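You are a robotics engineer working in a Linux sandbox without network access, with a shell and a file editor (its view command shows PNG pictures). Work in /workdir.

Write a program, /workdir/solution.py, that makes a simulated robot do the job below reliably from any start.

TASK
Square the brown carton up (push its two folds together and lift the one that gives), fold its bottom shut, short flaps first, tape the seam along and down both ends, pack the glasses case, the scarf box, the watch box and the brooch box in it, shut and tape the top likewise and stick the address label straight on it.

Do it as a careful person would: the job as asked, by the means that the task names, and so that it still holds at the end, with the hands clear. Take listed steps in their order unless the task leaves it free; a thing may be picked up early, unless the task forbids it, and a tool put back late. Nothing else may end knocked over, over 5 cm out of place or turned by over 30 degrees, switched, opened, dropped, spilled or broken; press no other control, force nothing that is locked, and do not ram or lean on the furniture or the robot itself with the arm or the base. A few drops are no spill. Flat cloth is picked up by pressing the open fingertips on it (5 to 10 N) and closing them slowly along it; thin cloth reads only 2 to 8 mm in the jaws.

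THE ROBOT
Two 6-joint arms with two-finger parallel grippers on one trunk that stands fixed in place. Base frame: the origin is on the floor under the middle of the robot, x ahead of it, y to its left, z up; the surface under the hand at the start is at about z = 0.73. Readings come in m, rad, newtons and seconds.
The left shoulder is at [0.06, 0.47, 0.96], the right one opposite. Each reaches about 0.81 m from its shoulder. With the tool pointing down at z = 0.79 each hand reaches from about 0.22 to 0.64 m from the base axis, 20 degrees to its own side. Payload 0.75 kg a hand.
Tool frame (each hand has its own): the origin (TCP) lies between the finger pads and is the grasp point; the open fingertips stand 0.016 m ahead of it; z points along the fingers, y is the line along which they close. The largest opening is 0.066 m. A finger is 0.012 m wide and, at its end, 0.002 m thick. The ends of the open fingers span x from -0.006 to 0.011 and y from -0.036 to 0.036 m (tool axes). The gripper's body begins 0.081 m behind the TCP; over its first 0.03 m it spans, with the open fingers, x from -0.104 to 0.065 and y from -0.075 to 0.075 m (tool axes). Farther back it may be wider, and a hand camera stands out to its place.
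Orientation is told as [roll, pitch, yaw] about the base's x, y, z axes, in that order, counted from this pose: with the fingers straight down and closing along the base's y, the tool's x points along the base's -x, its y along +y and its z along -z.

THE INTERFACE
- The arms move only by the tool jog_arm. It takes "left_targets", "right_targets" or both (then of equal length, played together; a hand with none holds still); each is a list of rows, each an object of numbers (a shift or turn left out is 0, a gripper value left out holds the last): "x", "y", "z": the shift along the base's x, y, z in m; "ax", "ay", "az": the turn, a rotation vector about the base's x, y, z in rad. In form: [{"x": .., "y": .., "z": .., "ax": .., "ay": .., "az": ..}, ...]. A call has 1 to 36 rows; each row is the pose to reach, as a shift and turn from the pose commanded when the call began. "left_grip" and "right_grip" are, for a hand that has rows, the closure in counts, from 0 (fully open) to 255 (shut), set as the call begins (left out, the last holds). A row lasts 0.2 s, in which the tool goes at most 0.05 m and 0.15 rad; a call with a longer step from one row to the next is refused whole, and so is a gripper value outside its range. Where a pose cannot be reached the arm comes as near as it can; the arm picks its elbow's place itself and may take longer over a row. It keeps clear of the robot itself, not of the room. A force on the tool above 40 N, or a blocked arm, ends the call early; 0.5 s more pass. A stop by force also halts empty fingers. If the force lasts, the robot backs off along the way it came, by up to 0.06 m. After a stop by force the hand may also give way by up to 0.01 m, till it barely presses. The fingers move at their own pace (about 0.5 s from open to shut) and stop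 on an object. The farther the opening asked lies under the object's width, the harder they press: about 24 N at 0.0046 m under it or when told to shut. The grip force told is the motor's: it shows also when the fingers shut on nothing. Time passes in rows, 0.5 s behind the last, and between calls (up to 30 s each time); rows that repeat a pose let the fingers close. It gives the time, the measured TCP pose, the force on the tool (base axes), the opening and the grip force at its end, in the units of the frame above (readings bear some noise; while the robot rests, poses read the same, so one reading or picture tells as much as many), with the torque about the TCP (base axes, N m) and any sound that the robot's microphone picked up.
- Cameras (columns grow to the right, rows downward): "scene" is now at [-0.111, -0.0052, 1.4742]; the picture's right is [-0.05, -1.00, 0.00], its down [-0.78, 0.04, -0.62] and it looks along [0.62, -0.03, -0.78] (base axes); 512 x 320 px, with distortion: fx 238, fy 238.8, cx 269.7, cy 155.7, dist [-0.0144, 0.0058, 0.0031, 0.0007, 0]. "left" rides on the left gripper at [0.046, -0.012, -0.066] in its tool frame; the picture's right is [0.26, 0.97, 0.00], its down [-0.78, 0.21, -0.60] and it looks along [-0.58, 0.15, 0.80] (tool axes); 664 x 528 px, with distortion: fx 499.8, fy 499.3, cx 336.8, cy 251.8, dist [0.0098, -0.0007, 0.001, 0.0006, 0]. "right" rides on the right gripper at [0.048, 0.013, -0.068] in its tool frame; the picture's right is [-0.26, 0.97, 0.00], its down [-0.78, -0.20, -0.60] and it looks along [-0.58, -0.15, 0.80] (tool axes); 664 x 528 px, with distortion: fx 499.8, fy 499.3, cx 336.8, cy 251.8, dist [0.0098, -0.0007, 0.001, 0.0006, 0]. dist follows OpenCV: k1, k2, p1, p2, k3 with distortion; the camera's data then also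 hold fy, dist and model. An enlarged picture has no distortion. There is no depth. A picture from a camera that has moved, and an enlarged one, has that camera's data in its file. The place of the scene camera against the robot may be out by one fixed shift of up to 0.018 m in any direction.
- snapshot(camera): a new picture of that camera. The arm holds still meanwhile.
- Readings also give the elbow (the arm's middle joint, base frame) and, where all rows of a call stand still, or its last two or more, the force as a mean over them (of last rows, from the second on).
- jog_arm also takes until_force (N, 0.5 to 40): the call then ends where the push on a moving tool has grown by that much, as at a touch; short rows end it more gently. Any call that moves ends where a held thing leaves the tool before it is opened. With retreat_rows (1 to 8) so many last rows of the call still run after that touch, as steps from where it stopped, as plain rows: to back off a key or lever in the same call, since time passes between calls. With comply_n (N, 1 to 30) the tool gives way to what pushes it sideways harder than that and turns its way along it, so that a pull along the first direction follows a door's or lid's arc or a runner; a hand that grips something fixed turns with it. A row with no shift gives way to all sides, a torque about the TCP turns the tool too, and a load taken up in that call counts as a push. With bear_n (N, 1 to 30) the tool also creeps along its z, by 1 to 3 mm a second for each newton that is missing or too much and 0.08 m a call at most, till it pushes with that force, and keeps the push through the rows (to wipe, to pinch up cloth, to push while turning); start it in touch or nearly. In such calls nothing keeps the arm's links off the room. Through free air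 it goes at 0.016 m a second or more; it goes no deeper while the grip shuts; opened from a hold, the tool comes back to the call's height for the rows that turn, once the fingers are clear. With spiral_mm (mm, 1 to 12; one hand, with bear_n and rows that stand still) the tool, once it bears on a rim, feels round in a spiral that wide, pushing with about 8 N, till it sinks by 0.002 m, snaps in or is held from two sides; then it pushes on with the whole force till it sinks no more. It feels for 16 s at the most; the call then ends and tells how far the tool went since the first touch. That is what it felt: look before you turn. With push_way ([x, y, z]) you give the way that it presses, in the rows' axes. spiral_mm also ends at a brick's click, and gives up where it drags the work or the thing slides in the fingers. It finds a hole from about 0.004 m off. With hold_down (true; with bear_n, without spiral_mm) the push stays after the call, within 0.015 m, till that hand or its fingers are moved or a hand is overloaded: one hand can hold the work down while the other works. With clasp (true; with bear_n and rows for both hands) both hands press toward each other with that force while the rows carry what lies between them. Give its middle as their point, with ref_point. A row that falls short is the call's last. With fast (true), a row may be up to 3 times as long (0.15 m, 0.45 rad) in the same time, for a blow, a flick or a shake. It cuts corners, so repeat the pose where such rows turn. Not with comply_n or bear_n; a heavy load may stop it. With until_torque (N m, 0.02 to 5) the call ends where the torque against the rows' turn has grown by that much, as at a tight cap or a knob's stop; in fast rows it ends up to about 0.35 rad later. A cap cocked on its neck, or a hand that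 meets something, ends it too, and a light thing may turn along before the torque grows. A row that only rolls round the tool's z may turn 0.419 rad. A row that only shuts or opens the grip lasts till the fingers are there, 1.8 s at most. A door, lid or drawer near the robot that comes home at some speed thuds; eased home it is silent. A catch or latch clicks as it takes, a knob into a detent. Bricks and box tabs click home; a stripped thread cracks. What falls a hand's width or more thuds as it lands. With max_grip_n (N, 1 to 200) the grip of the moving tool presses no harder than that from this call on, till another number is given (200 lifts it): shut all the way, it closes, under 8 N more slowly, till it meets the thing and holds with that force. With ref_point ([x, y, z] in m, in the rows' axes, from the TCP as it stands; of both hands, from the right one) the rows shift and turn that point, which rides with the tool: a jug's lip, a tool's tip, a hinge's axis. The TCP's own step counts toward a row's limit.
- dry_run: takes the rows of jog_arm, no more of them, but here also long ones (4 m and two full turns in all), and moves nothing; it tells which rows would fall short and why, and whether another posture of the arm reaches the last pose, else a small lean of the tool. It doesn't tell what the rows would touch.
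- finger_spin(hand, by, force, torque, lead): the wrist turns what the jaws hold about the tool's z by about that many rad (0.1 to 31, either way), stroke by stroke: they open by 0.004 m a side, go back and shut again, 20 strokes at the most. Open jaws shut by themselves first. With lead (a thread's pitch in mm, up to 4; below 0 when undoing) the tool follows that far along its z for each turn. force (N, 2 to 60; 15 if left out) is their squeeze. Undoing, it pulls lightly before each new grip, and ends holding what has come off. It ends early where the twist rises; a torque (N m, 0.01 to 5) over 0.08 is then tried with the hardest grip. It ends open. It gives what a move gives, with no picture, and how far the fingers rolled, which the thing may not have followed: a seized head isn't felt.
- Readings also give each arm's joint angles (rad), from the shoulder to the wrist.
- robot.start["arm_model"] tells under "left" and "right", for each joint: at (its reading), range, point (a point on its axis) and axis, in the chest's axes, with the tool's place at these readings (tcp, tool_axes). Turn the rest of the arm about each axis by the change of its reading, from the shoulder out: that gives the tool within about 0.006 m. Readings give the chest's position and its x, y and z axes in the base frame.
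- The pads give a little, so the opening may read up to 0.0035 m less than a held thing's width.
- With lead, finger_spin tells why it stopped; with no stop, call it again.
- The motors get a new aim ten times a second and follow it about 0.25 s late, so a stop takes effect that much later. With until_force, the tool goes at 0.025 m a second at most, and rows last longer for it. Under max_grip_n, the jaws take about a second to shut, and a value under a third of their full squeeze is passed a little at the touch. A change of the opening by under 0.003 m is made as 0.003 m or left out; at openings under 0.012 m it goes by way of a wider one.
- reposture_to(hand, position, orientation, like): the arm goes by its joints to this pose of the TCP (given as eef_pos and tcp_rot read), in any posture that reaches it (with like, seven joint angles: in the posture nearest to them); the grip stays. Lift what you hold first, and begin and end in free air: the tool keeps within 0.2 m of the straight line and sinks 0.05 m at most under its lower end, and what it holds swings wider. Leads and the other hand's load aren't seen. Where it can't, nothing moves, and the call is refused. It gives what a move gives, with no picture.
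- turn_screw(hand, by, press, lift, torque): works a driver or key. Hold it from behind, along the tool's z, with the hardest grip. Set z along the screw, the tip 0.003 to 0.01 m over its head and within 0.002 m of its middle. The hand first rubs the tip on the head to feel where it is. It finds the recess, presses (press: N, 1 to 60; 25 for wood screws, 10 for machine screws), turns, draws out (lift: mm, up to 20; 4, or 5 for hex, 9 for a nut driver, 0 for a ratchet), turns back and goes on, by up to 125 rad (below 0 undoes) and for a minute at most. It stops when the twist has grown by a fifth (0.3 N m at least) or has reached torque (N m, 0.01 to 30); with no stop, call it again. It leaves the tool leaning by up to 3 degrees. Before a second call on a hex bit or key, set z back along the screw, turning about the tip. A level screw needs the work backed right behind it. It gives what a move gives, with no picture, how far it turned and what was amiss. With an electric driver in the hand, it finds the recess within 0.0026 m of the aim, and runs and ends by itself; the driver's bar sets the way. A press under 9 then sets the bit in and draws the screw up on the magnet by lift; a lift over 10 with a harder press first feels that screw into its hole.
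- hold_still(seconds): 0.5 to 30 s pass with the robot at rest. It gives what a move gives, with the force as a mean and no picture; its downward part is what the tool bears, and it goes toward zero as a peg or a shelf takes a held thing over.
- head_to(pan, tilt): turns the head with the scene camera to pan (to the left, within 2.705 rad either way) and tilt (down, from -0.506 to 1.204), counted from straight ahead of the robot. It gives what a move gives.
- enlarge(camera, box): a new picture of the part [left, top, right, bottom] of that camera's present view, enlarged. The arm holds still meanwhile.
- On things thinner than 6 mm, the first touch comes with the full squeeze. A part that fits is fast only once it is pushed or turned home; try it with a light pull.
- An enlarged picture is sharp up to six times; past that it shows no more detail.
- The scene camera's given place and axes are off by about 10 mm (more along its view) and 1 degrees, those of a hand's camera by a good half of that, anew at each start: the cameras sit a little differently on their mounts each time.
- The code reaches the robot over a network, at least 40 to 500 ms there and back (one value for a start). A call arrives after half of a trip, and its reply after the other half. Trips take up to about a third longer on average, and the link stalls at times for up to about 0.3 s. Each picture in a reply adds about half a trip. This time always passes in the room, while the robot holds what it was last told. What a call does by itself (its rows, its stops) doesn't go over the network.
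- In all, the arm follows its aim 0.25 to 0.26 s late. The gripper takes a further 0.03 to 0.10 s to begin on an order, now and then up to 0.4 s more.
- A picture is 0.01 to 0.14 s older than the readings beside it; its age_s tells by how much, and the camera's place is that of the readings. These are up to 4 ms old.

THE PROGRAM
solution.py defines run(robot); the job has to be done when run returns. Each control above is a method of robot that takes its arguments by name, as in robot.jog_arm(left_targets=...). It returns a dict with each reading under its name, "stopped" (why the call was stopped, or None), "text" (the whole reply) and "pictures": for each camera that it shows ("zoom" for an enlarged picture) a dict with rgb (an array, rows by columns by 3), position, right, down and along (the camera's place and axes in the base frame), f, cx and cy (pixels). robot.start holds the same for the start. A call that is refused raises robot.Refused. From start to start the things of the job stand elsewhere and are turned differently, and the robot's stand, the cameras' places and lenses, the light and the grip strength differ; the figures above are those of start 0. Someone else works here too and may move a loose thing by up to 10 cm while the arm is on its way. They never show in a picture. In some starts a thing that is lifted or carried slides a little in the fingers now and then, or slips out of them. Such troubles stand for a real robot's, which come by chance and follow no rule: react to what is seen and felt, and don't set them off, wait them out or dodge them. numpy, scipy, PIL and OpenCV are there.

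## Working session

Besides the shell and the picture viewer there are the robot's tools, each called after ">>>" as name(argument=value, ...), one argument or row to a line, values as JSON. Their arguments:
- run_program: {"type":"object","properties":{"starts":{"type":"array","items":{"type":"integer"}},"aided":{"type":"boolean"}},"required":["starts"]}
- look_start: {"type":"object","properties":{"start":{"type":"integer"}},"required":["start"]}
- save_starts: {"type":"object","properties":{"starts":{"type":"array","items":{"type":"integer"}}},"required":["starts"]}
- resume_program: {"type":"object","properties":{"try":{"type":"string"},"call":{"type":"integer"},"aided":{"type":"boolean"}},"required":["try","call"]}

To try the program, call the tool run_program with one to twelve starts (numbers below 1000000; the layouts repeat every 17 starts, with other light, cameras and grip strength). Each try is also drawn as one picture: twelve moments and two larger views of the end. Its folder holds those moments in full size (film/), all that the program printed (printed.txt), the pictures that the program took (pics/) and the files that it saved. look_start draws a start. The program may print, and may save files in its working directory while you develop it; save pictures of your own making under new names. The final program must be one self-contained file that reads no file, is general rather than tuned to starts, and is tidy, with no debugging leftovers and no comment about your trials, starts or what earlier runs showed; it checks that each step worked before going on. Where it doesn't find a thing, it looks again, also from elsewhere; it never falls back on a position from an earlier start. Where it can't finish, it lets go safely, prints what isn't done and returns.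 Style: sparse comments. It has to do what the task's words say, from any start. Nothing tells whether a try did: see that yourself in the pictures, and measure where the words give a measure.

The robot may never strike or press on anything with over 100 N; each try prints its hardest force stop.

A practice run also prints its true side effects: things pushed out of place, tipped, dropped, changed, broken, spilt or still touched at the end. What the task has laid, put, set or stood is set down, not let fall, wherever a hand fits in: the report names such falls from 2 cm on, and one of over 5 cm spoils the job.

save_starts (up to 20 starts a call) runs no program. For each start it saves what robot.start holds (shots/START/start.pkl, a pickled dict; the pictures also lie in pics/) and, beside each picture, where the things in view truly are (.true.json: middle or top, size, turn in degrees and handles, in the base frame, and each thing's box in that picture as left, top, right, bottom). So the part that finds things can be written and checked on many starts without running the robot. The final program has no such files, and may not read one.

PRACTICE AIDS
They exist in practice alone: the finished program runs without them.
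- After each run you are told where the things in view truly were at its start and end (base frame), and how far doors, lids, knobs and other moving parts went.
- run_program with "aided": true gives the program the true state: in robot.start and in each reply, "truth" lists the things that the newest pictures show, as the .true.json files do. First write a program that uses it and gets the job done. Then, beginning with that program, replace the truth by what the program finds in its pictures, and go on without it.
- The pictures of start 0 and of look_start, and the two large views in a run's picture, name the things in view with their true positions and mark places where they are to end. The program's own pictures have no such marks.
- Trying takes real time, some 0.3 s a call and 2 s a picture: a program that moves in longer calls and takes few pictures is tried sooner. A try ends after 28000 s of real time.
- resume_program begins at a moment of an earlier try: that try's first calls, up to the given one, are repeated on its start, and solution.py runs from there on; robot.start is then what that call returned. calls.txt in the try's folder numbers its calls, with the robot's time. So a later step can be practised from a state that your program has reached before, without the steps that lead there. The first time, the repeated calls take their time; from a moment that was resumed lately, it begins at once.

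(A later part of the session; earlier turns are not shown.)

```bash
cd /workdir && cat src/50_carton.py
```

```text
# Handling the carton

HOLD = -0.05


def roomiest(hand, ways, enough=0.3):
    """Of several ways for a hand, the one that keeps its joints farthest from their ends."""
    def worth(way):
        q = vec([inverse(hand, *pose) for pose in way])
        jump = abs(np.diff(q, axis=0)).max() if len(q) > 1 else 0
        return min(min(slack(hand, pose) for pose in way), enough) - (jump > 2) - 0.02 * abs(q[:, 5]).max() * (enough > 0.2)
    return max(ways, key=worth)


def pusher(sleeve, angle, push=0.0, press=0.0, clear=0.0, above=0.0):
    """The right hand with its fingers' sides on the fold that rises.

    As the walls stand up it leans over them and bears down with one finger's edge, so that the carton does not slide."""
    left, a = sleeve.left, rad(angle)
    corner = sleeve.middle - left * (LONG / 2 + clear) + SHORT * (Z * np.sin(a) - left * np.cos(a)) + Z * (2 * BOARD + above)
    roll, slope = rad(np.interp(angle, (45, 85), (0, 45))), rad(np.interp(angle, (20, 45, 95, 135), (6, 25, 72, 64)))
    taper = np.arctan(0.2 * np.cos(roll) + 0.46 * np.sin(roll))
    normal = left * np.cos(slope) - Z * np.sin(slope)
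    R = turn(normal * rad(np.interp(angle, (70, 135), (0, -30)))) @ facing(slanted(-left, np.degrees(slope - taper)), left) @ rz(-roll)
    back = np.interp(angle, (0, 60, 90), (0.01, 0.015, 0.028))
    point = vec(0.0075 + 0.2 * back, (0.016 + 0.46 * back) * min(roll * 4, 1), 0.016 - back)
    return pressing("right", (corner - R @ point, R), unit(sleeve.middle + left * LONG / 2 - corner) * push + normal * press, corner)


def stopper(sleeve, push=0.0, press=0.0, clear=0.0, above=0.0, tilt=21):
    """The left hand with its tips on the table and their corners against the fold that stays down, as high as its crease."""
    point = sleeve.middle + sleeve.left * (LONG / 2 + clear) + Z * (BOARD + above)
    R = facing(slanted(-sleeve.left, tilt), -sleeve.left)
    return pressing("left", (point - R @ vec(0.009, 0, 0.0155), R), -sleeve.left * push - Z * press, point)


def room_to_square(rig, sleeve):
    """The least gap between the other things and the hands or the carton, if it is squared here."""
    others = rig.others("table", *CARTON)
    upright = clasping(sleeve.middle + Z * 0.11 - sleeve.axis * 0.02, sleeve.left, LONG / 2 + 0.03, -sleeve.axis, np.eye(3), 0 * Z)
    reach = [slack("left", stopper(sleeve, clear=0.01, above=0.07)), *[slack(h, upright[h]) for h in HANDS],
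             *[slack("right", pusher(sleeve, *at)) for at in ((2,), (135,), (82, 0, 0, 0, 0.07))]]
    return min((min(reach) - 0.06) * 0.1, clearance("left", stopper(sleeve, clear=0.008), others, hand_points(0.012)),
               clearance("right", pusher(sleeve, 2, clear=0.008), others, hand_points(0.03)),
               *[gap_to_blocks(Sleeve(sleeve.middle, sleeve.yaw, rad(a)).skin(), 0, others) for a in (2, 20, 45, 90, 135)],
               (sleeve.middle[0] - rig.edge - 0.085) * 0.2)


def better_place(rig, sleeve):
    """Where the flat carton can be dragged straight, with more room to square it; None if it has enough."""
    room, others = room_to_square(rig, sleeve), rig.others("table", "platform", *CARTON)
    if room > 0.001:
        return None
    least = min(gap_to_blocks(sleeve.skin(), 0, others), 0.002) - 0.002
    best, score = None, room + 0.002
    for move in itertools.product(np.arange(-0.14, 0.15, 0.01), np.arange(-0.1, 0.11, 0.01), [0]):
        cost = 0.04 * norm(move)
        if 0.012 - cost > score and gap_to_blocks(np.vstack([sleeve.skin() + vec(move) * t for t in (0.25, 0.5, 0.75, 1)]), 0, others) > least:
            place = Sleeve(sleeve.middle + move, sleeve.yaw, FLAT)
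            worth = min(room_to_square(rig, place), 0.012) - cost
            if worth > score:
                best, score = place, worth
    return best


def drag(rig, sleeve, target):
    """Moves the flat carton with the right hand's fingertips pressed on its middle."""
    def hand(middle, up=0.0, press=0.0):
        point = middle - sleeve.left * 0.09 + Z * (0.008 + up)
        return pressing("right", tip_at(point, facing(-Z, -sleeve.axis)), -Z * press, point)

    def miss():
        return (hand(target.middle)[0] - rig.pose("right")[0]) * (1, 1, 0)

    rig.go("right", hand(sleeve.middle, 0.05 + sleeve.rise[2]), grip=FULL)
    if apart(find_sleeve(rig, sleeve.centre, [sleeve.angle], HANDS), sleeve) > 0.01:
        return
    rig.go("right", hand(sleeve.middle, 0.012 + sleeve.rise[2]))
    rig.line("right", hand(sleeve.middle), hand(sleeve.middle, 0, 6), hand(target.middle, 0, 6), speed=0.007, rest=1)
    beyond = 0 * Z
    for _ in range(3):
        if norm(miss()) > 0.003 and norm(beyond) < 0.04:
            beyond = beyond + miss() * min(1, 0.02 / norm(miss()))
            rig.line("right", hand(target.middle + beyond, 0, 6), speed=0.007, rest=1)
    reached = target.middle - miss()
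    rig.line("right", hand(reached, 0, 6), hand(reached), hand(reached, 0.06), speed=0.012)


def raise_walls(rig, sleeve, tilt):
    """Pushes the two folds together and lifts the right one until the walls stand. Tells whether they did."""
    def hands(s, above):
        return {"left": stopper(s, 0, 0, 0.006, above, tilt), "right": pusher(s, np.degrees(s.angle), 0, 0, 0.006, above)}

    def squeeze(*steps, **options):
        rig.lead([{"left": stopper(s, 0.8 * push, 3, tilt=tilt), "right": pusher(s, max(a, angle), push if angle < 10 else min(push, 6))}
                  for a, push in steps], **options)
        return norm(rig.tip("left") - rig.tip("right"))

    rig.travel(hands(sleeve, 0.07), grips={"left": 0.012, "right": 0.03})
    s = find_sleeve(rig, sleeve.centre, [sleeve.angle], HANDS)
    if apart(s, sleeve) > 0.008:
        return False
    angle, most = np.degrees(s.angle), min(15, 6.5 / (s.middle[0] - 0.29 * s.left[0] - 0.06))
    rig.travel(hands(s, 0.02))
    rig.lead([hands(s, 0.006)], speed=0.015)
    rig.settle(*HANDS, within=0.001)
    rig.lead([{"left": stopper(s, 0, 1, 0.004, tilt=tilt), "right": pusher(s, angle, clear=0.004)}], speed=0.005, rest=1)
    squeeze((2, 3), (5, 5), speed=0.006, rest=1)
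    span = squeeze((5, most), speed=0.003, rest=7)
    rig.note("squeezed")
    shrunk = span - squeeze((10, most), (18, 10), (28, 7), speed=0.006, rest=1)
    rig.note(f"raised {shrunk * 1000:.0f}")
    if shrunk < 0.005 and angle < 10:
        squeeze((5, 6), (2, 2), speed=0.01)
        rig.lead([hands(s, 0.003), hands(s, 0.06)], speed=0.01)
        return False
    rig.lead([{"left": stopper(s, back, max(0, 3 - 200 * up), clear, up, lean), "right": pusher(s, max(a, angle), push, press)}
              for a, push, press, back, clear, up, lean in
              ((45, 5, 0, 3, 0, 0, tilt), (60, 2, 2, 2, 0, 0, tilt), (73, 0, 4, 1.5, 0, 0.012, 27), (84, 0, 4, 1, 0, 0.035, 35),
               (95, 0, 4, 0.5, 0.008, 0.05, 40))], speed=0.01, rest=2)
    rig.note("stood")
    rig.line("left", stopper(s, 0, 0, 0.04, 0.07, 40), stopper(s, 0, 0, 0.1, 0.15, 34), stopper(s, 0, 0, 0.2, 0.2))
    return True


def overbend(rig, sleeve, seconds):
    """Bends the walls past square for a while, so that they spring back to square."""
    rig.note("alone")
    rig.line("right", *[pusher(sleeve, a, 0, 4) for a in (100, 110, 120, 128)], pusher(sleeve, 135, 0, 6), speed=0.012, rest=2)
    rig.note("overbent")
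    rig.robot.hold_still(seconds=seconds)
    rig.line("right", *[pusher(sleeve, a, above=0.016 * min(1, (135 - a) / 25)) for a in (125, 110, 95, 85)],
             pusher(sleeve, 82, clear=0.04, above=0.07), speed=0.02)


def square_up(rig):
    seconds, drags = 10, 0
    for tilt in (21, 21, 21, 25, 18, 21, 25, 18, 21, 25, 18, 21):
        sleeve = rig.things["carton"]
        if sleeve.angle > rad(85 if seconds < 30 else 80):
            return
        target = sleeve.angle < rad(35) and drags < 5 and better_place(rig, Sleeve(sleeve.middle, sleeve.yaw, FLAT))
        angles = FLAT, rad(15), rad(45), SQUARE
        try:
            if target:
                drags += 1
                drag(rig, sleeve, target)
            elif raise_walls(rig, sleeve, tilt):
                overbend(rig, rig.things["carton"], seconds)
                seconds, angles = min(2 * seconds, 30), angles[::-1]
        except Failed as trouble:
            print("Squaring again:", trouble)
            rig.withdraw(*HANDS)
        find_sleeve(rig, rig.things["carton"].centre, angles, HANDS)
    raise Failed("the carton does not open")


def clasping(centre, n, half, side, roll, offset, push=0.0):
    """Both hands' tips on two opposite walls: the shut left hand is the pivot, the open right one does the turning."""
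    R = facing(n, roll @ side)
    axes = {"left": facing(slanted(heading(rad(-75)) - 1.5 * n, 81), -Z - 0.35 * X), "right": turn(R[:, 1] * -rad(10) * R[2, 0]) @ R}
    out = {}
    for hand, R in axes.items():
        point, inward = centre + SIDE[hand] * n * half + roll @ offset, -SIDE[hand] * n
        corner = R @ vec(0.0045, 0, 0) + inward * 0.005 * abs(inward @ R[:, 0])
        out[hand] = pressing(hand, tip_at(point - corner, R), inward * push, point)
    return out


def clasp(rig, thing, find, grasp, half, target, target_axis, angle, lift):
    """Takes the carton between the hands, turns it about the line between them and sets it down.

    Grasp gives the carton's centre, the way to the left hand, the right hand's x and how far the tips are off the centre."""
    def hands(centre, n, gap, roll, push=0.0):
        swung = rz(bearing(n) - bearing(axis))
        return clasping(centre, n, half + gap, swung @ side, turn(n * roll), swung @ offset, push)

    def hover(thing):
        nonlocal middle, axis, side, offset
        middle, axis, side, offset = grasp(thing)
        rig.travel(hands(middle + Z * 0.04, axis, 0.03, 0), grips={"left": 0, "right": 0.06})

    push = 6
    middle, axis, side, offset = grasp(thing)
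    middle, axis, side, offset = grasp(approach(thing, hover, find))
    rig.lead([hands(middle, axis, 0.012, 0)], speed=0.02)
    rig.settle(*HANDS)
    rig.lead([hands(middle, axis, 0, 0, push)], speed=0.008, rest=1)
    rig.note("clasped")
    top = vec(target[0], target[1], lift)
    steps = [hands(middle + Z * 0.03, axis, 0, 0, push)]
    for t in np.linspace(0, 1, 1 + int(abs(angle) / rad(10)))[1:]:
        s = min(1, 0.3 + 0.7 * abs(angle) * t / rad(30))
        steps.append(hands(middle + (top - middle) * s, unit(axis + (target_axis - axis) * min(1, 2 * t)), 0, angle * t, push))
    rig.lead(steps, speed=0.02, swing=0.1, rest=1)
    rig.note("turned")
    rig.lead([hands(target, target_axis, 0, angle, push)], speed=0.012, rest=1)
    rig.note("down")
    rig.lead([hands(target, target_axis, 0.012, angle)], speed=0.01)
    rig.lead([hands(target + Z * 0.04, target_axis, 0.05, angle)])


def lying_grasp(sleeve):
    return sleeve.centre, sleeve.left, -sleeve.axis, Z * 0.018 - sleeve.axis * 0.022


def stand_on_top(rig, sleeve, place):
    """Stands the squared carton on its top flaps, with its long side from left to right."""
    clasp(rig, sleeve, lambda s: find_sleeve(rig, s.centre, [SQUARE], HANDS), lying_grasp, LONG / 2 + BOARD,
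          vec(place[0], place[1], TABLE + FLAP + WALL / 2), Y, np.pi / 2, 0.91)
    return find_box(rig, Box(place, np.pi / 2, TABLE + FLAP + WALL + 0.001), free=HANDS)


def turn_over(rig, box, place):
    clasp(rig, box, lambda b: find_box(rig, b, free=HANDS), lambda b: (b.at(0, 0, -WALL / 2), b.across, Z, -Z * 0.022), SHORT / 2 + BOARD,
          place.at(0, 0, 0.003 - WALL / 2), place.across, -np.pi, 0.925)
    return find_box(rig, place, free=HANDS)


def flap_way(hand, hinge, inward, arc, fingers, opening=FULL, side=1):
    """Poses that lead the leading fingertip round a hinge: (angle from upright, radius, force).

    The finger is on the flap's outside for side 1 and on its inside for side -1."""
    ways = []
    for sign in (1, -1):
        R = facing(fingers, sign * np.cross(Z, inward))
        finger = R @ vec(0.003, (opening / 2 + 0.001) * np.sign(R[:, 1] @ inward), 0.016)
        way = []
        for angle, radius, force in arc:
            out, onward = Z * np.cos(rad(angle)) + inward * np.sin(rad(angle)), inward * np.cos(rad(angle)) - Z * np.sin(rad(angle))
            point = hinge + out * radius - onward * BOARD * (side > 0)
            way.append(pressing(hand, (point - finger, R), onward * force * side, point))
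        ways.append(way)
    return roomiest(hand, ways)


def splay_long_flaps(rig, box):
    """Bends both long flaps outward, so that the hand fits between them. Their edges need not slide on the fingers."""
    def ways(box):
        out = {}
        for hand, tilt in (("left", 35), ("right", 25)):
            tips = [FLAP * heading(-rad(a)) - 0.018 * heading(-rad(max(a, tilt + 5))) for a in (-12, 0, 15, 30, 45, 60, 72, 82)]
            arc = [(np.degrees(bearing(t)), norm(t), 1.5 * (i > 1)) for i, t in enumerate(tips)]
            out[hand] = flap_way(hand, box.at(0, SIDE[hand] * SHORT / 2), -SIDE[hand] * box.across, arc,
                                 slanted(-SIDE[hand] * box.across, tilt) + box.along * 0.3 * (hand == "left"), 0.045, -1)
        return out

    def hover(box):
        rig.travel({h: (w[0][0] - w[0][1][:, 2] * 0.05, w[0][1]) for h, w in ways(box).items()}, grips=dict.fromkeys(HANDS, 0.045))

    for _ in range(3):
        box = approach(box, hover, lambda b: find_box(rig, b, (1, 3), HANDS))
        rig.settle(*HANDS)
        rig.follow(ways(box), speed=0.012, rest=2)
        rig.note("splayed")
        rig.robot.hold_still(seconds=8)
        rig.follow({h: [w[-2], w[-3], (w[-3][0] + Z * 0.07, w[-3][1])] for h, w in ways(box).items()}, speed=0.015)
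        keep(rig, box.bent(0, -45))
        rig.park(*HANDS)
        box = find_box(rig, box.bent(0, -35), (1, 3), HANDS)
        if box.flaps[1::2].max() < -25:
            return box
    raise Failed("the long flaps do not stay apart")


def fold_short_flaps(rig, box, packed):
    """Both short flaps at once, so that the carton stays put, and well past flat, so that they stay down."""
    depth, aside, opening = (124, 0.03, 0) if packed else (138, 0, FULL)
    arc = [(-18, 0.11, 0) if packed else (-35, 0.075, 0), (-15, 0.055, 0)]
    arc += [(a, 0.045, 2) for a in range(0, depth - 4, 15)] + [(depth, 0.045, 5)]

    def ways(box):
        box = box.near_yaw(rad(130))
        fingers = {h: slanted(-SIDE[h] * box.along, 40) for h in HANDS}
        if packed:
            fingers = {"left": slanted(box.across - 0.5 * box.along, 38), "right": slanted(box.along, 8)}
        return {h: flap_way(h, box.at(SIDE[h] * LONG / 2, aside, -0.004), -SIDE[h] * box.along, arc, fingers[h], opening) for h in HANDS}

    def hover(box):
        rig.travel({h: w[0] for h, w in ways(box).items()}, grips=dict.fromkeys(HANDS, opening))

    for _ in range(2):
        box = approach(box, hover, lambda b: find_box(rig, b, free=HANDS))
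        rig.follow({h: w[1:2] for h, w in ways(box).items()})
        rig.settle(*HANDS)
        rig.follow({h: w[2:] for h, w in ways(box).items()}, speed=0.01, rest=2)
        rig.note("bent")
        rig.robot.hold_still(seconds=10)
        rig.follow({h: [(w[-1][0] + Z * 0.05, w[-1][1]), (w[0][0] + Z * 0.03, w[0][1])] for h, w in ways(box).items()}, speed=0.02)
        box = find_box(rig, Box(box.middle, box.yaw, box.rim, (75, box.flaps[1], 75, box.flaps[3])), (0, 2), HANDS)
        rig.note(f"shorts {box.flaps.round()}")
        if box.flaps[::2].min() > 40:
            return Box(box.middle, box.yaw, box.rim, np.where((1, 0, 1, 0), 78 if packed else 88, box.flaps))
    raise Failed("the short flaps do not stay down")


def slide(rig, box, target, flap):
    """Pinches an upright flap, given by the way from the middle to it, and slides the carton to the target."""
    def way(box):
        stages = [Box(box.middle + (target.middle - box.middle) * t, box.yaw + wrap(target.yaw - box.yaw) * t, box.rim)
                  for t in np.linspace(0, 1, 10)]
        return roomiest("right", [[(b.at(flap[0] * (LONG + BOARD) / 2, flap[1] * (SHORT + BOARD) / 2, FLAP - 0.022),
                                    facing(-Z, sign * (b.across if flap[0] else b.along))) for b in stages] for sign in (1, -1)])

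    def hover(box):
        p, R = way(box)[0]
        rig.go("right", (p + Z * 0.06, R), grip=0.05)

    for _ in range(3):
        box = approach(box, hover, lambda b: find_box(rig, b, free=["right"]))
        rig.line("right", way(box)[0], speed=0.02)
        rig.settle("right")
        rig.grip("right", 0, max_grip_n=200)
        rig.line("right", *[(p + Z * 0.003, R) for p, R in way(box)], speed=0.012, swing=0.08)
        rig.settle("right")
        rig.note("swung")
        rig.grip("right", 0.04)
        rig.shift("right", Z * 0.06)
        box = find_box(rig, Box(target.middle, target.yaw, box.rim, box.flaps), free=["right"])
        if apart(box, target) < 0.016:
            return box
    raise Failed("the carton does not follow the hand")


def on_seam(box, along, across=0.0, up=0.0, force=0 * Z):
    """The open left hand with its fingertips astride the seam."""
    way = unit(box.along - box.across)
    point = box.at(along, across, BOARD + 0.004 + up)
    return pressing("left", tip_at(point, facing(slanted(way, 42), -way)), force, point)


def fold_long_flaps(rig, box, packed, along=0.025):
    """Folds both long flaps flat and leaves the left hand holding them down.

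    In the packed carton the short flaps stay half up, so the right hand first holds these down for the left flap."""
    def on_flap(angle, radius):
        return radius * np.sin(rad(angle)) - BOARD * np.cos(rad(angle)), radius * np.cos(rad(angle)) + BOARD * np.sin(rad(angle))

    def right(inward, up, push=1.5, press=0.0):
        point = box.at(along, inward - SHORT / 2 - 0.008, up + 0.003)
        return pressing("right", tip_at(point, facing(slanted(box.across, 35), box.across)), box.across * push - Z * press, point)

    def left(inward, up, push=1.5, press=0.0):
        return on_seam(box, along + 0.01, SHORT / 2 + 0.031 - inward, up - BOARD, -box.across * push - Z * press)

    def wedge(back, up, push=0.0):
        point = box.at(0, SHORT / 2 - 0.004 - back, up)
        return pressing("right", tip_at(point, facing(slanted(box.across, 56), -box.across)), box.across * push, point)

    def right_way():
        return [right(*s) for s in arc] + [right(*on_flap(a, 0.062), *more) for a, *more in ((60, 1, 2), (75, 0.5, 4), (90, 0, 9))]

    def hover(seen):
        nonlocal box
        box = seen
        rig.travel({"left": left(*outside), "right": wedge(0.05, 0.11) if packed else right(*outside)}, grips=dict.fromkeys(HANDS, FULL))

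    outside = (-0.085 if packed else -0.035, 0.055, 0)
    arc = [on_flap(a, 0.07) for a in (-45, -30, -15, 0, 15, 30, 44)[0 if packed else 2:]]
    box = approach(box.near_yaw(0), hover, lambda b: find_box(rig, b, free=HANDS))
    if packed:
        rig.line("right", wedge(0.012, 0.04), speed=0.02)
        rig.settle(*HANDS)
        rig.line("right", wedge(0.008, 0), wedge(0.002, -0.018), speed=0.01, rest=1)
        rig.note("wedged")
        rig.follow({"left": [left(*s, 2) for s in arc], "right": [wedge(0.002, -0.018, 2 * (i > 0)) for i in range(len(arc))]}, speed=0.012)
        rig.follow({"left": [left(*arc[-1], 3, 1.5)], "right": [wedge(0.002, -0.018, 3)]}, rest=12)
        rig.grip("right", 0.02)
        rig.note("left half")
        rig.follow({"left": [left(*on_flap(a, 0.07), 1, 2) for a in (52, 60, 68)],
                    "right": [wedge(0.015, -0.01), wedge(0.04, 0.005), wedge(0.075, 0.028)]}, speed=0.012)
        rig.follow({"left": [left(*on_flap(a, 0.07), 0, f) for a, f in ((76, 3), (85, 5), (90, 8))],
                    "right": [wedge(0.11, 0.06), wedge(0.14, 0.09), wedge(0.17, 0.12)]}, speed=0.012)
        rig.note("left flat")
        if rig.tip("left")[2] > box.rim + 0.02:
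            raise Failed("the first long flap does not go down")
        box = find_box(rig, Box(box.middle, box.yaw, box.rim, (90, 90, 90, box.flaps[3])), [3])
        rig.go("right", right(*outside), grip=FULL)
        rig.line("left", left(0.065, BOARD, 0, 8), speed=0.01)
        rig.line("right", *right_way(), speed=0.012, rest=3)
    else:
        rig.settle(*HANDS)
        rig.follow({"left": [left(*s) for s in arc] + [left(*on_flap(a, 0.067), *more) for a, *more in ((60, 1, 2), (75, 0.5, 4), (90, 0, 8))],
                    "right": right_way()}, speed=0.01, rest=3)
    rig.note("folded")
    box = find_box(rig, box.bent(90, 90))
    rig.line("left", left(0.07, BOARD + 0.004, 0, 3), on_seam(box, HOLD + 0.015, 0.02, 0.005, -box.across - Z * 2),
             on_seam(box, HOLD, 0, 0.004, -box.across - Z * 2), speed=0.01, rest=1)
    rig.settle("left", within=0.006)
    rig.line("left", on_seam(box, HOLD, force=-Z * 9), speed=0.01, rest=1)
    rig.line("right", right(0.06, 0.04, 0), right(-0.03, 0.08, 0))
    rig.note("held")
    return find_box(rig, box)
```

```bash
cd /workdir && cat src/60_tape.py src/90_job.py dev/env.py dev/job.py dev/vis.py dev/mont.py
```

```text
# Taping

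GUN_GRIP = vec(-0.191, 0.037, -0.009)
GUN_DROOP = rad(45)
GUN_BALLS = vec((0, 0, 0, 0.03), (-0.05, 0.02, 0, 0.03), (-0.106, 0.061, 0, 0.06), (-0.2, 0.037, 0, 0.022), (-0.28, 0.037, 0, 0.022))
# The handle rocks in the jaws by so many degrees: nose up under the roller's load, nose down when it hangs.
LOADED, HANGING = 4.5, -3.5
END, TOP = LONG / 2 + BOARD + ROLLER, BOARD + ROLLER


def hold_gun(rig, origin, axes):
    rig.gun = origin, axes
    rig.load["right"] = [np.c_[origin + GUN_BALLS[:, :3] @ axes.T, GUN_BALLS[:, 3]]]
    rig.weight["right"] = 3.0, origin + axes @ vec(-0.12, 0.05, 0)


def slipped(hold, droop=0.0, aside=0.0, rock=0.0, ahead=0.0):
    """The gun's origin and axes in the hand after it has turned about the grip and slid."""
    origin, axes = hold
    turned = axes @ turn(vec(0, droop, rock))
    return origin + axes @ (GUN_GRIP + vec(ahead, 0, aside)) - turned @ GUN_GRIP, turned


def roller_point(rig, rock):
    p, R = rig.pose("right")
    return p + R @ slipped(rig.gun, rock=rad(rock))[0]


def check_hold(rig, rock, afresh=False):
    """Looks how the gun sits in the hand."""
    def place(x, *parts):
        origin, axes = slipped(rig.gun, *x)
        return [p + (origin + part @ axes.T) @ R.T for part in parts]

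    def spot(view):
        layers = [(view, evidence(rig, view, ["red", "tape"]), lambda x: place(x, GUN_ROLL, GUN_HANDLE, *[GUN_ROLLER] * afresh))]
        for reach in (1, 4):
            x = fit(layers, (0, 0, rad(rock), 0), vec(0.03, 0.002 if afresh else 0.0005, 0.04, 0.003) * reach, stay=6)
            match, seen = edge_match(view, layers[0][1], place(x, GUN_ROLL))
            print(f"   hold {np.degrees(x[0]):.1f} {x[1] * 1000:.1f} rock {np.degrees(x[2]):.1f} {x[3] * 1000:.1f} match {match:.2f} {seen:.2f}")
            if match > 0.7 and seen > 0.2:
                return slipped(rig.gun, *x[:2])
        return None

    if rig.width("right") < 0.012:
        raise Failed("the tape gun has left the hand")
    p, R = rig.pose("right")
    hold_gun(rig, *rig.search("tape gun", spot, p + R @ (rig.gun[0] + rig.gun[1] @ vec(-0.1, 0.04, 0)), 3.6))


def gun_way(gun):
    """The hand on the gun's handle, from lying flat to raised about the nose, and lifted off."""
    point, nose = gun.origin + rz(gun.yaw) @ GUN_GRIP, gun.origin + rz(gun.yaw) @ vec(0.005, 0, -0.029)
    points = [nose + turn(heading(gun.yaw + np.pi / 2) * rad(a)) @ (point - nose) for a in (0, 7, 15, 25, 35, 45)]
    return roomiest("right", [[(p, rz(gun.yaw + rad(skew) + np.pi) @ DOWN) for p in points + [points[-1] + Z * 0.04]]
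                              for skew in (0, -4, 4, -8, 8)], 0.12)


def fetch_gun(rig):
    """In a light grip the gun's nose stays down as the handle is raised, until the handle rests against the gripper's body."""
    def hover(gun):
        p, R = gun_way(gun)[0]
        rig.go("right", (p + Z * 0.09, R), grip=0.055)

    def find(gun):
        return keep(rig, rig.search("tape gun", lambda view: spot_gun(rig, view, gun) or spot_gun(rig, view), gun.middle, 3.2, ["right"]))

    for _ in range(3):
        way = gun_way(approach(rig.things["tape gun"], hover, find))
        p, R = way[0]
        rig.line("right", (p + Z * 0.035, R), speed=0.02)
        rig.settle("right")
        rig.line("right", way[0], speed=0.01)
        if abs(rig.grip("right", 0, rest=6, max_grip_n=12) - 0.021) < 0.006:
            rig.weight["right"] = 1.5, np.zeros(3)
            rig.line("right", *way[1:-1], (way[-2][0] + Z * 0.008, R), speed=0.012)
            if rig.grip("right", 0, rest=6, max_grip_n=200) > 0.012:
                axes = (ry(-GUN_DROOP) @ DOWN @ rz(np.pi)).T
                hold_gun(rig, axes @ -GUN_GRIP, axes)
                rig.line("right", way[-1], speed=0.02)
                return
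        rig.withdraw("right")
    raise Failed("the tape gun cannot be taken")


def put_gun_back(rig, gun):
    """Sets the sunken nose down first and lays the handle down round it."""
    way = gun_way(gun)[::-1]
    rig.go("right", way[0], pace=0.6)
    rig.line("right", way[1], speed=0.01)
    rig.weight["right"] = 0.0, np.zeros(3)
    rig.line("right", *way[2:], speed=0.01, rest=1, max_grip_n=12)
    rig.grip("right", 0.05, max_grip_n=200)
    rig.load["right"], rig.gun = (), None
    rig.shift("right", Z * 0.08, speed=0.02)


def rolling(rig, box, along, up, pitch, rock, ahead=0.0, press=0.0):
    """The roller on the seam's line with its axis across, and the gun's nose down by pitch."""
    u = box.along * np.cos(rad(pitch)) - Z * np.sin(rad(pitch))
    origin, axes = slipped(rig.gun, rock=rad(rock))
    point, R = box.at(along, 0, up), np.c_[u, np.cross(-box.across, u), -box.across] @ axes.T
    return pressing("right", (point - R @ origin, R), box.along * ahead - Z * press, point)


def beside_seam(box, along, up=0.0, force=0 * Z):
    """The open left hand with both fingertips on the left flap, out of the gun's way."""
    way = unit(box.along * 0.3 - box.across)
    point = box.at(along, 0.062, BOARD + 0.004 + up)
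    return pressing("left", tip_at(point, facing(slanted(way, 45), way)), force, point)


def tape_seam(rig, box):
    """Rolls up the far end, along the seam and down the near end, and cuts. The left hand holds the flaps until the tape does."""
    def roll(*steps, speed=0.007, **options):
        rig.line("right", *[rolling(rig, box, *s) for s in steps], speed=speed, swing=0.06, **options)

    def look(rock, afresh=False):
        nonlocal box
        box = find_box(rig, box)
        check_hold(rig, rock, afresh)
        gshow(rig, box)

    def on_top(along, press=5.0, above=0.0):
        return along, TOP + give + above, np.interp(along, (-0.1, 0.03), (35, 75)), LOADED, 0, press

    def bear(along):
        """Finds how high the roller seems to be when it bears on the top."""
        nonlocal give
        for _ in range(4):
            roll(on_top(along), rest=1)
            miss = roller_point(rig, LOADED)[2] - box.rim - TOP - give
            give = np.clip(give + miss, -0.015, 0.015)
            print(f"   give {give * 1000:.1f}")
            if abs(miss) < 0.0015:
                return

    give = 0.0
    rig.go("right", rolling(rig, box, END + 0.012, 0.06, 75, HANGING), pace=0.6)
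    look(HANGING, True)
    roll((END + 0.014, 0.03, 75, HANGING), (END + 0.014, -0.034, 75, HANGING), speed=0.012)
    rig.settle("right")
    gshow(rig, box, "behind")
    roll((END, -0.034, 75, HANGING), (END, -0.034, 75, LOADED, -3), speed=0.005, rest=1)
    look(LOADED)
    roll((END, -0.005, 75, LOADED, -3), speed=0.005, rest=1)
    gshow(rig, box, "up")
    roll((END, 0.008, 75, LOADED, -1.5), (END - 0.004, TOP + 0.005, 75, LOADED), on_top(0.112, 0, 0.005), speed=0.005)
    bear(0.112)
    stops = 0.112, 0.07, 0.03, -0.015, -0.06, -0.112
    for here, there in zip(stops, stops[1:]):
        look(LOADED)
        if abs((roller_point(rig, LOADED) - box.middle) @ box.across) > 0.003:
            roll(on_top(here, 0), on_top(here, 0, 0.003), rest=1)
            rig.settle("right")
        if here == 0.03:
            bear(here)
            rig.line("left", on_seam(box, HOLD), on_seam(box, HOLD - 0.01, 0.02, 0.03), on_seam(box, HOLD - 0.03, 0.1, 0.05), speed=0.02)
            rig.go("left", beside_seam(box, 0, 0.04))
            rig.settle("left")
            rig.line("left", beside_seam(box, 0), beside_seam(box, 0, force=-Z * 9), speed=0.01)
        roll(on_top(here), on_top((here + there) / 2), on_top(there))
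        bear(there)
    roll((-0.118, TOP + 0.002, 32, HANGING), speed=0.005)
    look(HANGING)
    roll((-END - 0.01, TOP + 0.002, 30, HANGING), (-END - 0.01, -0.012, 30, HANGING), speed=0.007)
    rig.settle("right")
    gshow(rig, box, "before")
    roll((-END, -0.012, 30, HANGING - 1, 4), speed=0.005, rest=1)
    gshow(rig, box, "on")
    roll((-END, -0.038, 30, HANGING - 1, 4, 1), speed=0.005)
    look(HANGING)
    roll((-END, -0.038, 50, HANGING - 1, 4, 1), speed=0.005)
    roll((-END - 0.04, -0.03, 50, HANGING), (-END - 0.05, 0.06, 50, HANGING), speed=0.015)
    rig.line("left", beside_seam(box, 0), beside_seam(box, 0, 0.05))
    return box


# The job

HIGH_RIM, LOW_RIM = TABLE + FLAP + WALL + 0.001, TABLE + WALL + 0.002


def free_place(rig, x, y, yaw, rim, flaps=(0, 0, 0, 0), play=0.04):
    """The carton as near this place as the things round it allow."""
    edge = vec([(a, b, 0) for a in np.linspace(-1, 1, 9) for b in np.linspace(-1, 1, 7)]) * (LONG / 2 + BOARD, SHORT / 2 + BOARD, 0)
    foot, others = edge @ rz(rad(yaw)).T + vec(x, y, TABLE), rig.others("table", *CARTON)
    moves = [vec(a, b, 0) for a, b in itertools.product(np.linspace(-play, play, 9), repeat=2)]
    move = max(moves, key=lambda m: min(gap_to_blocks(foot + m, 0, others), 0.014) - 0.15 * norm(m)
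               + min(foot[:, 0].min() + m[0] - rig.edge + 0.03, 0))
    return Box(vec(x, y, 0) + move, rad(yaw), rim, flaps)


def stand(rig):
    review_items(rig)
    stand_on_top(rig, rig.things["carton"], free_place(rig, 0.41, -0.18, 90, HIGH_RIM).middle)


def bottom_shorts(rig):
    box = fold_short_flaps(rig, rig.things["carton"], False)
    rig.park("left")
    slide(rig, box, free_place(rig, 0.4, -0.17, 158, HIGH_RIM, play=0.015), (0, 1))


def longs(rig):
    fold_long_flaps(rig, rig.things["carton"], False)


def gun(rig):
    rig.home = rig.things["tape gun"]
    fetch_gun(rig)


def tape(rig):
    tape_seam(rig, rig.things["carton"])
    put_gun_back(rig, rig.home)
    rig.park(*HANDS)
    rig.note("taped", 3)


STEPS = [take_stock, square_up, stand, bottom_shorts, longs, gun, tape]
"""dev harness: loads src/*.py into this namespace and adds state saving and truth"""
import glob,os,pickle,time,sys
for _f in sorted(glob.glob('/workdir/src/*.py')): exec(compile(open(_f).read(),_f,'exec'))
np.set_printoptions(precision=3,suppress=True,linewidth=170)
deg=np.degrees
class Spy:
    def __init__(s,robot):
        s._r=robot; s.start=robot.start; s.Refused=robot.Refused; s.n=0; s.truth={}; s.fresh={}; s.last=robot.start; s.log=[]; s._take(robot.start)
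    def _take(s,r):
        if 'left_eef_pos' in r: s.last=r
        for t in r.get('truth') or []: s.truth[t['name']]=t
        if r.get('truth') and r.get('pictures'): s.fresh={t['name']:t for t in r['truth']}
    def __getattr__(s,k):
        f=getattr(s._r,k)
        def g(**kw):
            s.n+=1
            try: r=f(**kw)
            except s.Refused as e: print(f'   [{s.n}] REFUSED {k}',str(e)[:200]); raise
            s._take(r)
            extra=[l for l in r['text'].split('\n') if l and not l.startswith(('time','left_','right_','chest','head','left joints','right joints','stops so far','hardest'))]
            if extra and k not in('snapshot','enlarge','head_to'): print(f'   [{s.n}]>>',' | '.join(extra).replace('the force on the tool changed by as much as was asked; the commanded pose now lies on the row\'s line, as far along as the tool got','touch')[:200])
            return r
        return g
def _key(r): return vec(r['time'],*r['left_eef_pos'],*r['right_eef_pos'])
def mark(rig,name):
    spy=rig.robot; rig.now=spy.hold_still(seconds=0.5)
    d={k:v for k,v in rig.__dict__.items() if k!='robot'}
    pickle.dump((d,spy.n,spy.truth),open('/workdir/state/%s.pkl'%'_'.join(map(str,_key(rig.now))),'wb')); print(f'MARK {name} call {spy.n} t={rig.now["time"]}')
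def begin(robot,cls=None):
    spy=Spy(robot); cls=cls or Rig
    if robot.start['time']==0: return cls(spy)
    me=_key(robot.start); c=[]
    for f in glob.glob('/workdir/state/*.pkl'):
        d=abs(vec([float(x) for x in os.path.basename(f)[:-4].split('_')])-me)
        if d[1:].max()<0.006 and d[0]<30: c.append((round(d[1:].max()*1000+d[0],1),-os.path.getmtime(f),f))
    d,spy.n,t=pickle.load(open(min(c)[2],'rb')); spy.truth={**t,**spy.truth}; print('resumed, mismatch',min(c)[0])
    rig=cls.__new__(cls); rig.__dict__.update(d); rig.robot=spy; rig.now=robot.start
    rig.rips=getattr(rig,'rips',0)
    if 'drift' not in d:
        rig.drift={h:np.zeros(6) for h in HANDS}; rig.trim={h:np.zeros(6) for h in HANDS}; rig.weight={h:(0.,np.zeros(3)) for h in HANDS}
    return rig
def say(rig,tag='',hs=HANDS):
    for h in hs:
        p,R=rig.pose(h)
        print(f"[{rig.robot.n}] {tag} {h[0]} p={p} e={((p-rig.aim[h][0])*1000).round()} er={deg(rotvec(R@rig.aim[h][1].T)).round()} F={vec(rig.now[h+'_force']).round()} w={rig.width(h)}".replace(". "," ").replace(".]","]").replace("  "," "))
def cframe(rig):
    """carton centre and axes (to left wall, to back wall, to top) from the newest truth"""
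    T={k.replace('brown carton','').strip():v for k,v in rig.robot.fresh.items() if k.startswith('brown carton')}
    M={'':(0,-.0867,0),'back wall':(0,.0867,0),'left wall':(.1218,0,0),'right wall':(-.1218,0,0)}
    a=[];w=[]
    for k,v in M.items():
        if k in T: a.append(v); w.append(T[k]['centre'])
    for s,m in (('front',(0,-.0867,.051)),('back',(0,.0867,.051)),('left',(.1218,0,.047)),('right',(-.1218,0,.047))):
        for e,g in (('top',1),('bottom',-1)):
            k=f'{s} {e} flap'
            if k in T: a.append((m[0],m[1],m[2]*g)); w.append(T[k]['pivot'])
    if len(a)<3: return np.zeros(3),np.eye(3)
    a=vec(a);w=vec(w); R=Rotation.align_vectors(w-w.mean(0),a-a.mean(0))[0].as_matrix()
    return w.mean(0)-R@a.mean(0),R
def cshow(rig,tag=''):
    c,R=cframe(rig); o=[]; F=rig.robot.fresh
    for n in ('left wall','left bottom','right bottom','front bottom','back bottom','left top','right top','front top','back top'):
        t=F.get('brown carton '+n+('' if 'wall' in n else ' flap'))
        if n=='left wall' and not t: t=F.get('brown carton right wall')
        o.append('%.0f'%t['now'] if t else '?')
    print(f'{tag}:',f'c={c} long={R[:,0].round(2)} up={R[:,2].round(2)}' if o[0]=='?' or abs(float(o[0])-90)<15 else '',f'wall {o[0]} B',*o[1:5],'T',*o[5:]); return c,R
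def _note(rig,tag,times=2.2):
    rig.zoom(vec(0.42,-0.17,0.87),times); cshow(rig,tag)
    if getattr(rig,'verbose',1): say(rig,'')
Rig.note=_note
def now(rig,n):
    t=rig.robot.fresh.get('brown carton '+n) or rig.robot.truth.get('brown carton '+n); return t['now']
def gshow(rig,box,tag=''):
    g=rig.robot.fresh.get('red tape gun')
    o,G=rig.gun; p,R=rig.pose('right'); B=np.c_[box.along,box.across,Z]; t=''
    if g:
        d=unit((R@G).T@(vec(g['centre'])-g['handles'][0])); t=f"true twist {deg(np.arctan2(d[1],d[0])-np.arctan2(0.017,0.0934)):.1f} droop {-deg(d[2]):.1f} tilt {g['tilt']}"
    print(f"   {tag} neutral roller {(B.T@(p+R@o-box.at(0,0))*1000).round()} w {rig.width('right')} {t}")
def true_feeder(rig):
    l=rig.robot.truth['address label']; a=rad(l['yaw']); f=vec(l['centre'])+heading(a+np.pi/2)*0.026
    return [block(f,a,.06,.059,.805),block(l['centre'],a,.038,.057,.806)]
def ishow(rig):
    for n in SIZES:
        t=rig.robot.fresh.get(n)
        if t: print('   ',n[:5],t['centre'],t['yaw'],t['tilt'],end=';')
    print()
def lshow(rig,tag,cam='left'):
    p,R=rig.pose(cam); rig.zoom(p+R[:,2]*0.05,5); l=rig.robot.fresh.get('address label')
    print(tag,'tip',p+R[:,2]*.016,'w',rig.width('left'),l and (l['centre'],l['yaw'],l['tilt'],l['foot_top_z']))

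_search=Rig.search
def _s(rig,what,spot,point,times,free=()):
    n=[0]
    def sp(v):
        n[0]+=1; r=spot(v)
        if not r: print(f'   [{rig.robot.n}] miss {what} #{n[0]}',getattr(env_last,'v',''))
        return r
    r=_search(rig,what,sp,point,times,free)
    if what=='carton' and getattr(rig,'showfit',1): print(f'   fit {r.middle[:2]} {deg(r.yaw):.0f}',r.flaps.round() if hasattr(r,'flaps') else round(deg(r.angle)),env_last.v)
    return r
Rig.search=_s
class env_last: v=''
_likeness=likeness
def likeness(*a):
    r=_likeness(*a); env_last.v=vec(r).round(3); return r
_edge_match=edge_match
def edge_match(*a):
    r=_edge_match(*a); env_last.v=vec(r).round(3); env_last.all.append(env_last.v[0]); return r
env_last.all=[]
from env import *
import env,traceback
def run(robot,upto=99):
    rig=begin(robot); rig.verbose=0
    for i,step in enumerate(env.STEPS[:upto]):
        if i<getattr(rig,'stage',0): continue
        t=time.process_time()
        try: step(rig)
        except Failed as e:
            print('FAILED in',step.__name__,e,[f'{f.name}:{f.lineno}' for f in traceback.extract_tb(e.__traceback__)[1:]]); rig.note('failed'); return
        rig.stage=i+1; mark(rig,f'{step.__name__} cpu {time.process_time()-t:.0f}')
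import sys; sys.path.insert(0,'/workdir/dev')
from env import *
import env
def data(k): return pickle.load(open(f'/workdir/data/{k}.pkl','rb'))
def sheet(ims,cols,w,path='/workdir/v/a.png'):
    ims=[cv2.resize(i,(w,int(i.shape[0]*w/i.shape[1])),interpolation=cv2.INTER_AREA) for i in ims]
    ims=[i if i.ndim==3 else np.dstack([i]*3) for i in ims]
    h=max(i.shape[0] for i in ims); out=np.zeros((h*-(-len(ims)//cols),w*cols,3),np.uint8)
    for n,i in enumerate(ims): out[n//cols*h:n//cols*h+i.shape[0],n%cols*w:n%cols*w+w]=i
    cv2.imwrite(path,out[...,::-1])
import json
def saved(run,mark=0):
    """rig as saved at the n-th mark of a run (following resumes is up to the caller)"""
    d=sorted(glob.glob(f'/workdir/runs/{run}*'))[0]; L=[l for l in open(d+'/printed.txt') if l.startswith('MARK')][mark]; t=float(L.split('t=')[1])
    k=int(d.split('start')[1])
    f=sorted(glob.glob(f'/workdir/state/{t}_*.pkl'),key=os.path.getmtime)[-1]
    r=Rig.__new__(Rig); r.__dict__.update(pickle.load(open(f,'rb'))[0]); return r
def pic(rig,run,name):
    d=sorted(glob.glob(f'/workdir/runs/{run}*'))[0]; j=json.load(open(f'{d}/pics/{name}.json')); j['rgb']=cv2.imread(f'{d}/pics/{name}.png')[...,::-1]
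    if 'position' not in j: print(j.keys())
    c=name.split('_')[1]; return rig.corrected('scene' if c=='zoom' else c,j)
def overlay(view,found,parts):
    im=view.rgb.copy(); cv2.drawContours(im,cv2.findContours(outline(view,parts),cv2.RETR_LIST,cv2.CHAIN_APPROX_NONE)[0],-1,(0,255,0),1)
    e=np.dstack([np.uint8(127+127*found)]*3); cv2.drawContours(e,cv2.findContours(outline(view,parts),cv2.RETR_LIST,cv2.CHAIN_APPROX_NONE)[0],-1,(0,255,0),1); return [im,e]
import sys,glob,os
from PIL import Image,ImageDraw
# usage: mont.py run cols width pat... 
run=sorted(glob.glob('/workdir/runs/*'))[-1] if sys.argv[1]=='-' else sorted(glob.glob(f'/workdir/runs/{sys.argv[1]}*'))[0]
cols=int(sys.argv[2]);w=int(sys.argv[3]);fs=[]
for p in sys.argv[4:]: fs+=sorted(f for f in glob.glob(f'{run}/{p}') if f.endswith(('png','jpg')))
ims=[Image.open(f).convert('RGB') for f in fs]
ims=[i.resize((w,int(i.height*w/i.width)),Image.LANCZOS) for i in ims]
rows=[ims[i:i+cols] for i in range(0,len(ims),cols)]
W=Image.new('RGB',(w*min(cols,len(ims)),sum(max(i.height for i in r) for r in rows)));y=0;k=0
for r in rows:
    for j,i in enumerate(r):
        ImageDraw.Draw(i).text((3,3),os.path.basename(fs[k])[:-4],fill=(0,255,255));W.paste(i,(j*w,y));k+=1
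    y+=max(i.height for i in r)
W.save('/workdir/v/a.png');print(run,len(fs),W.size)
```

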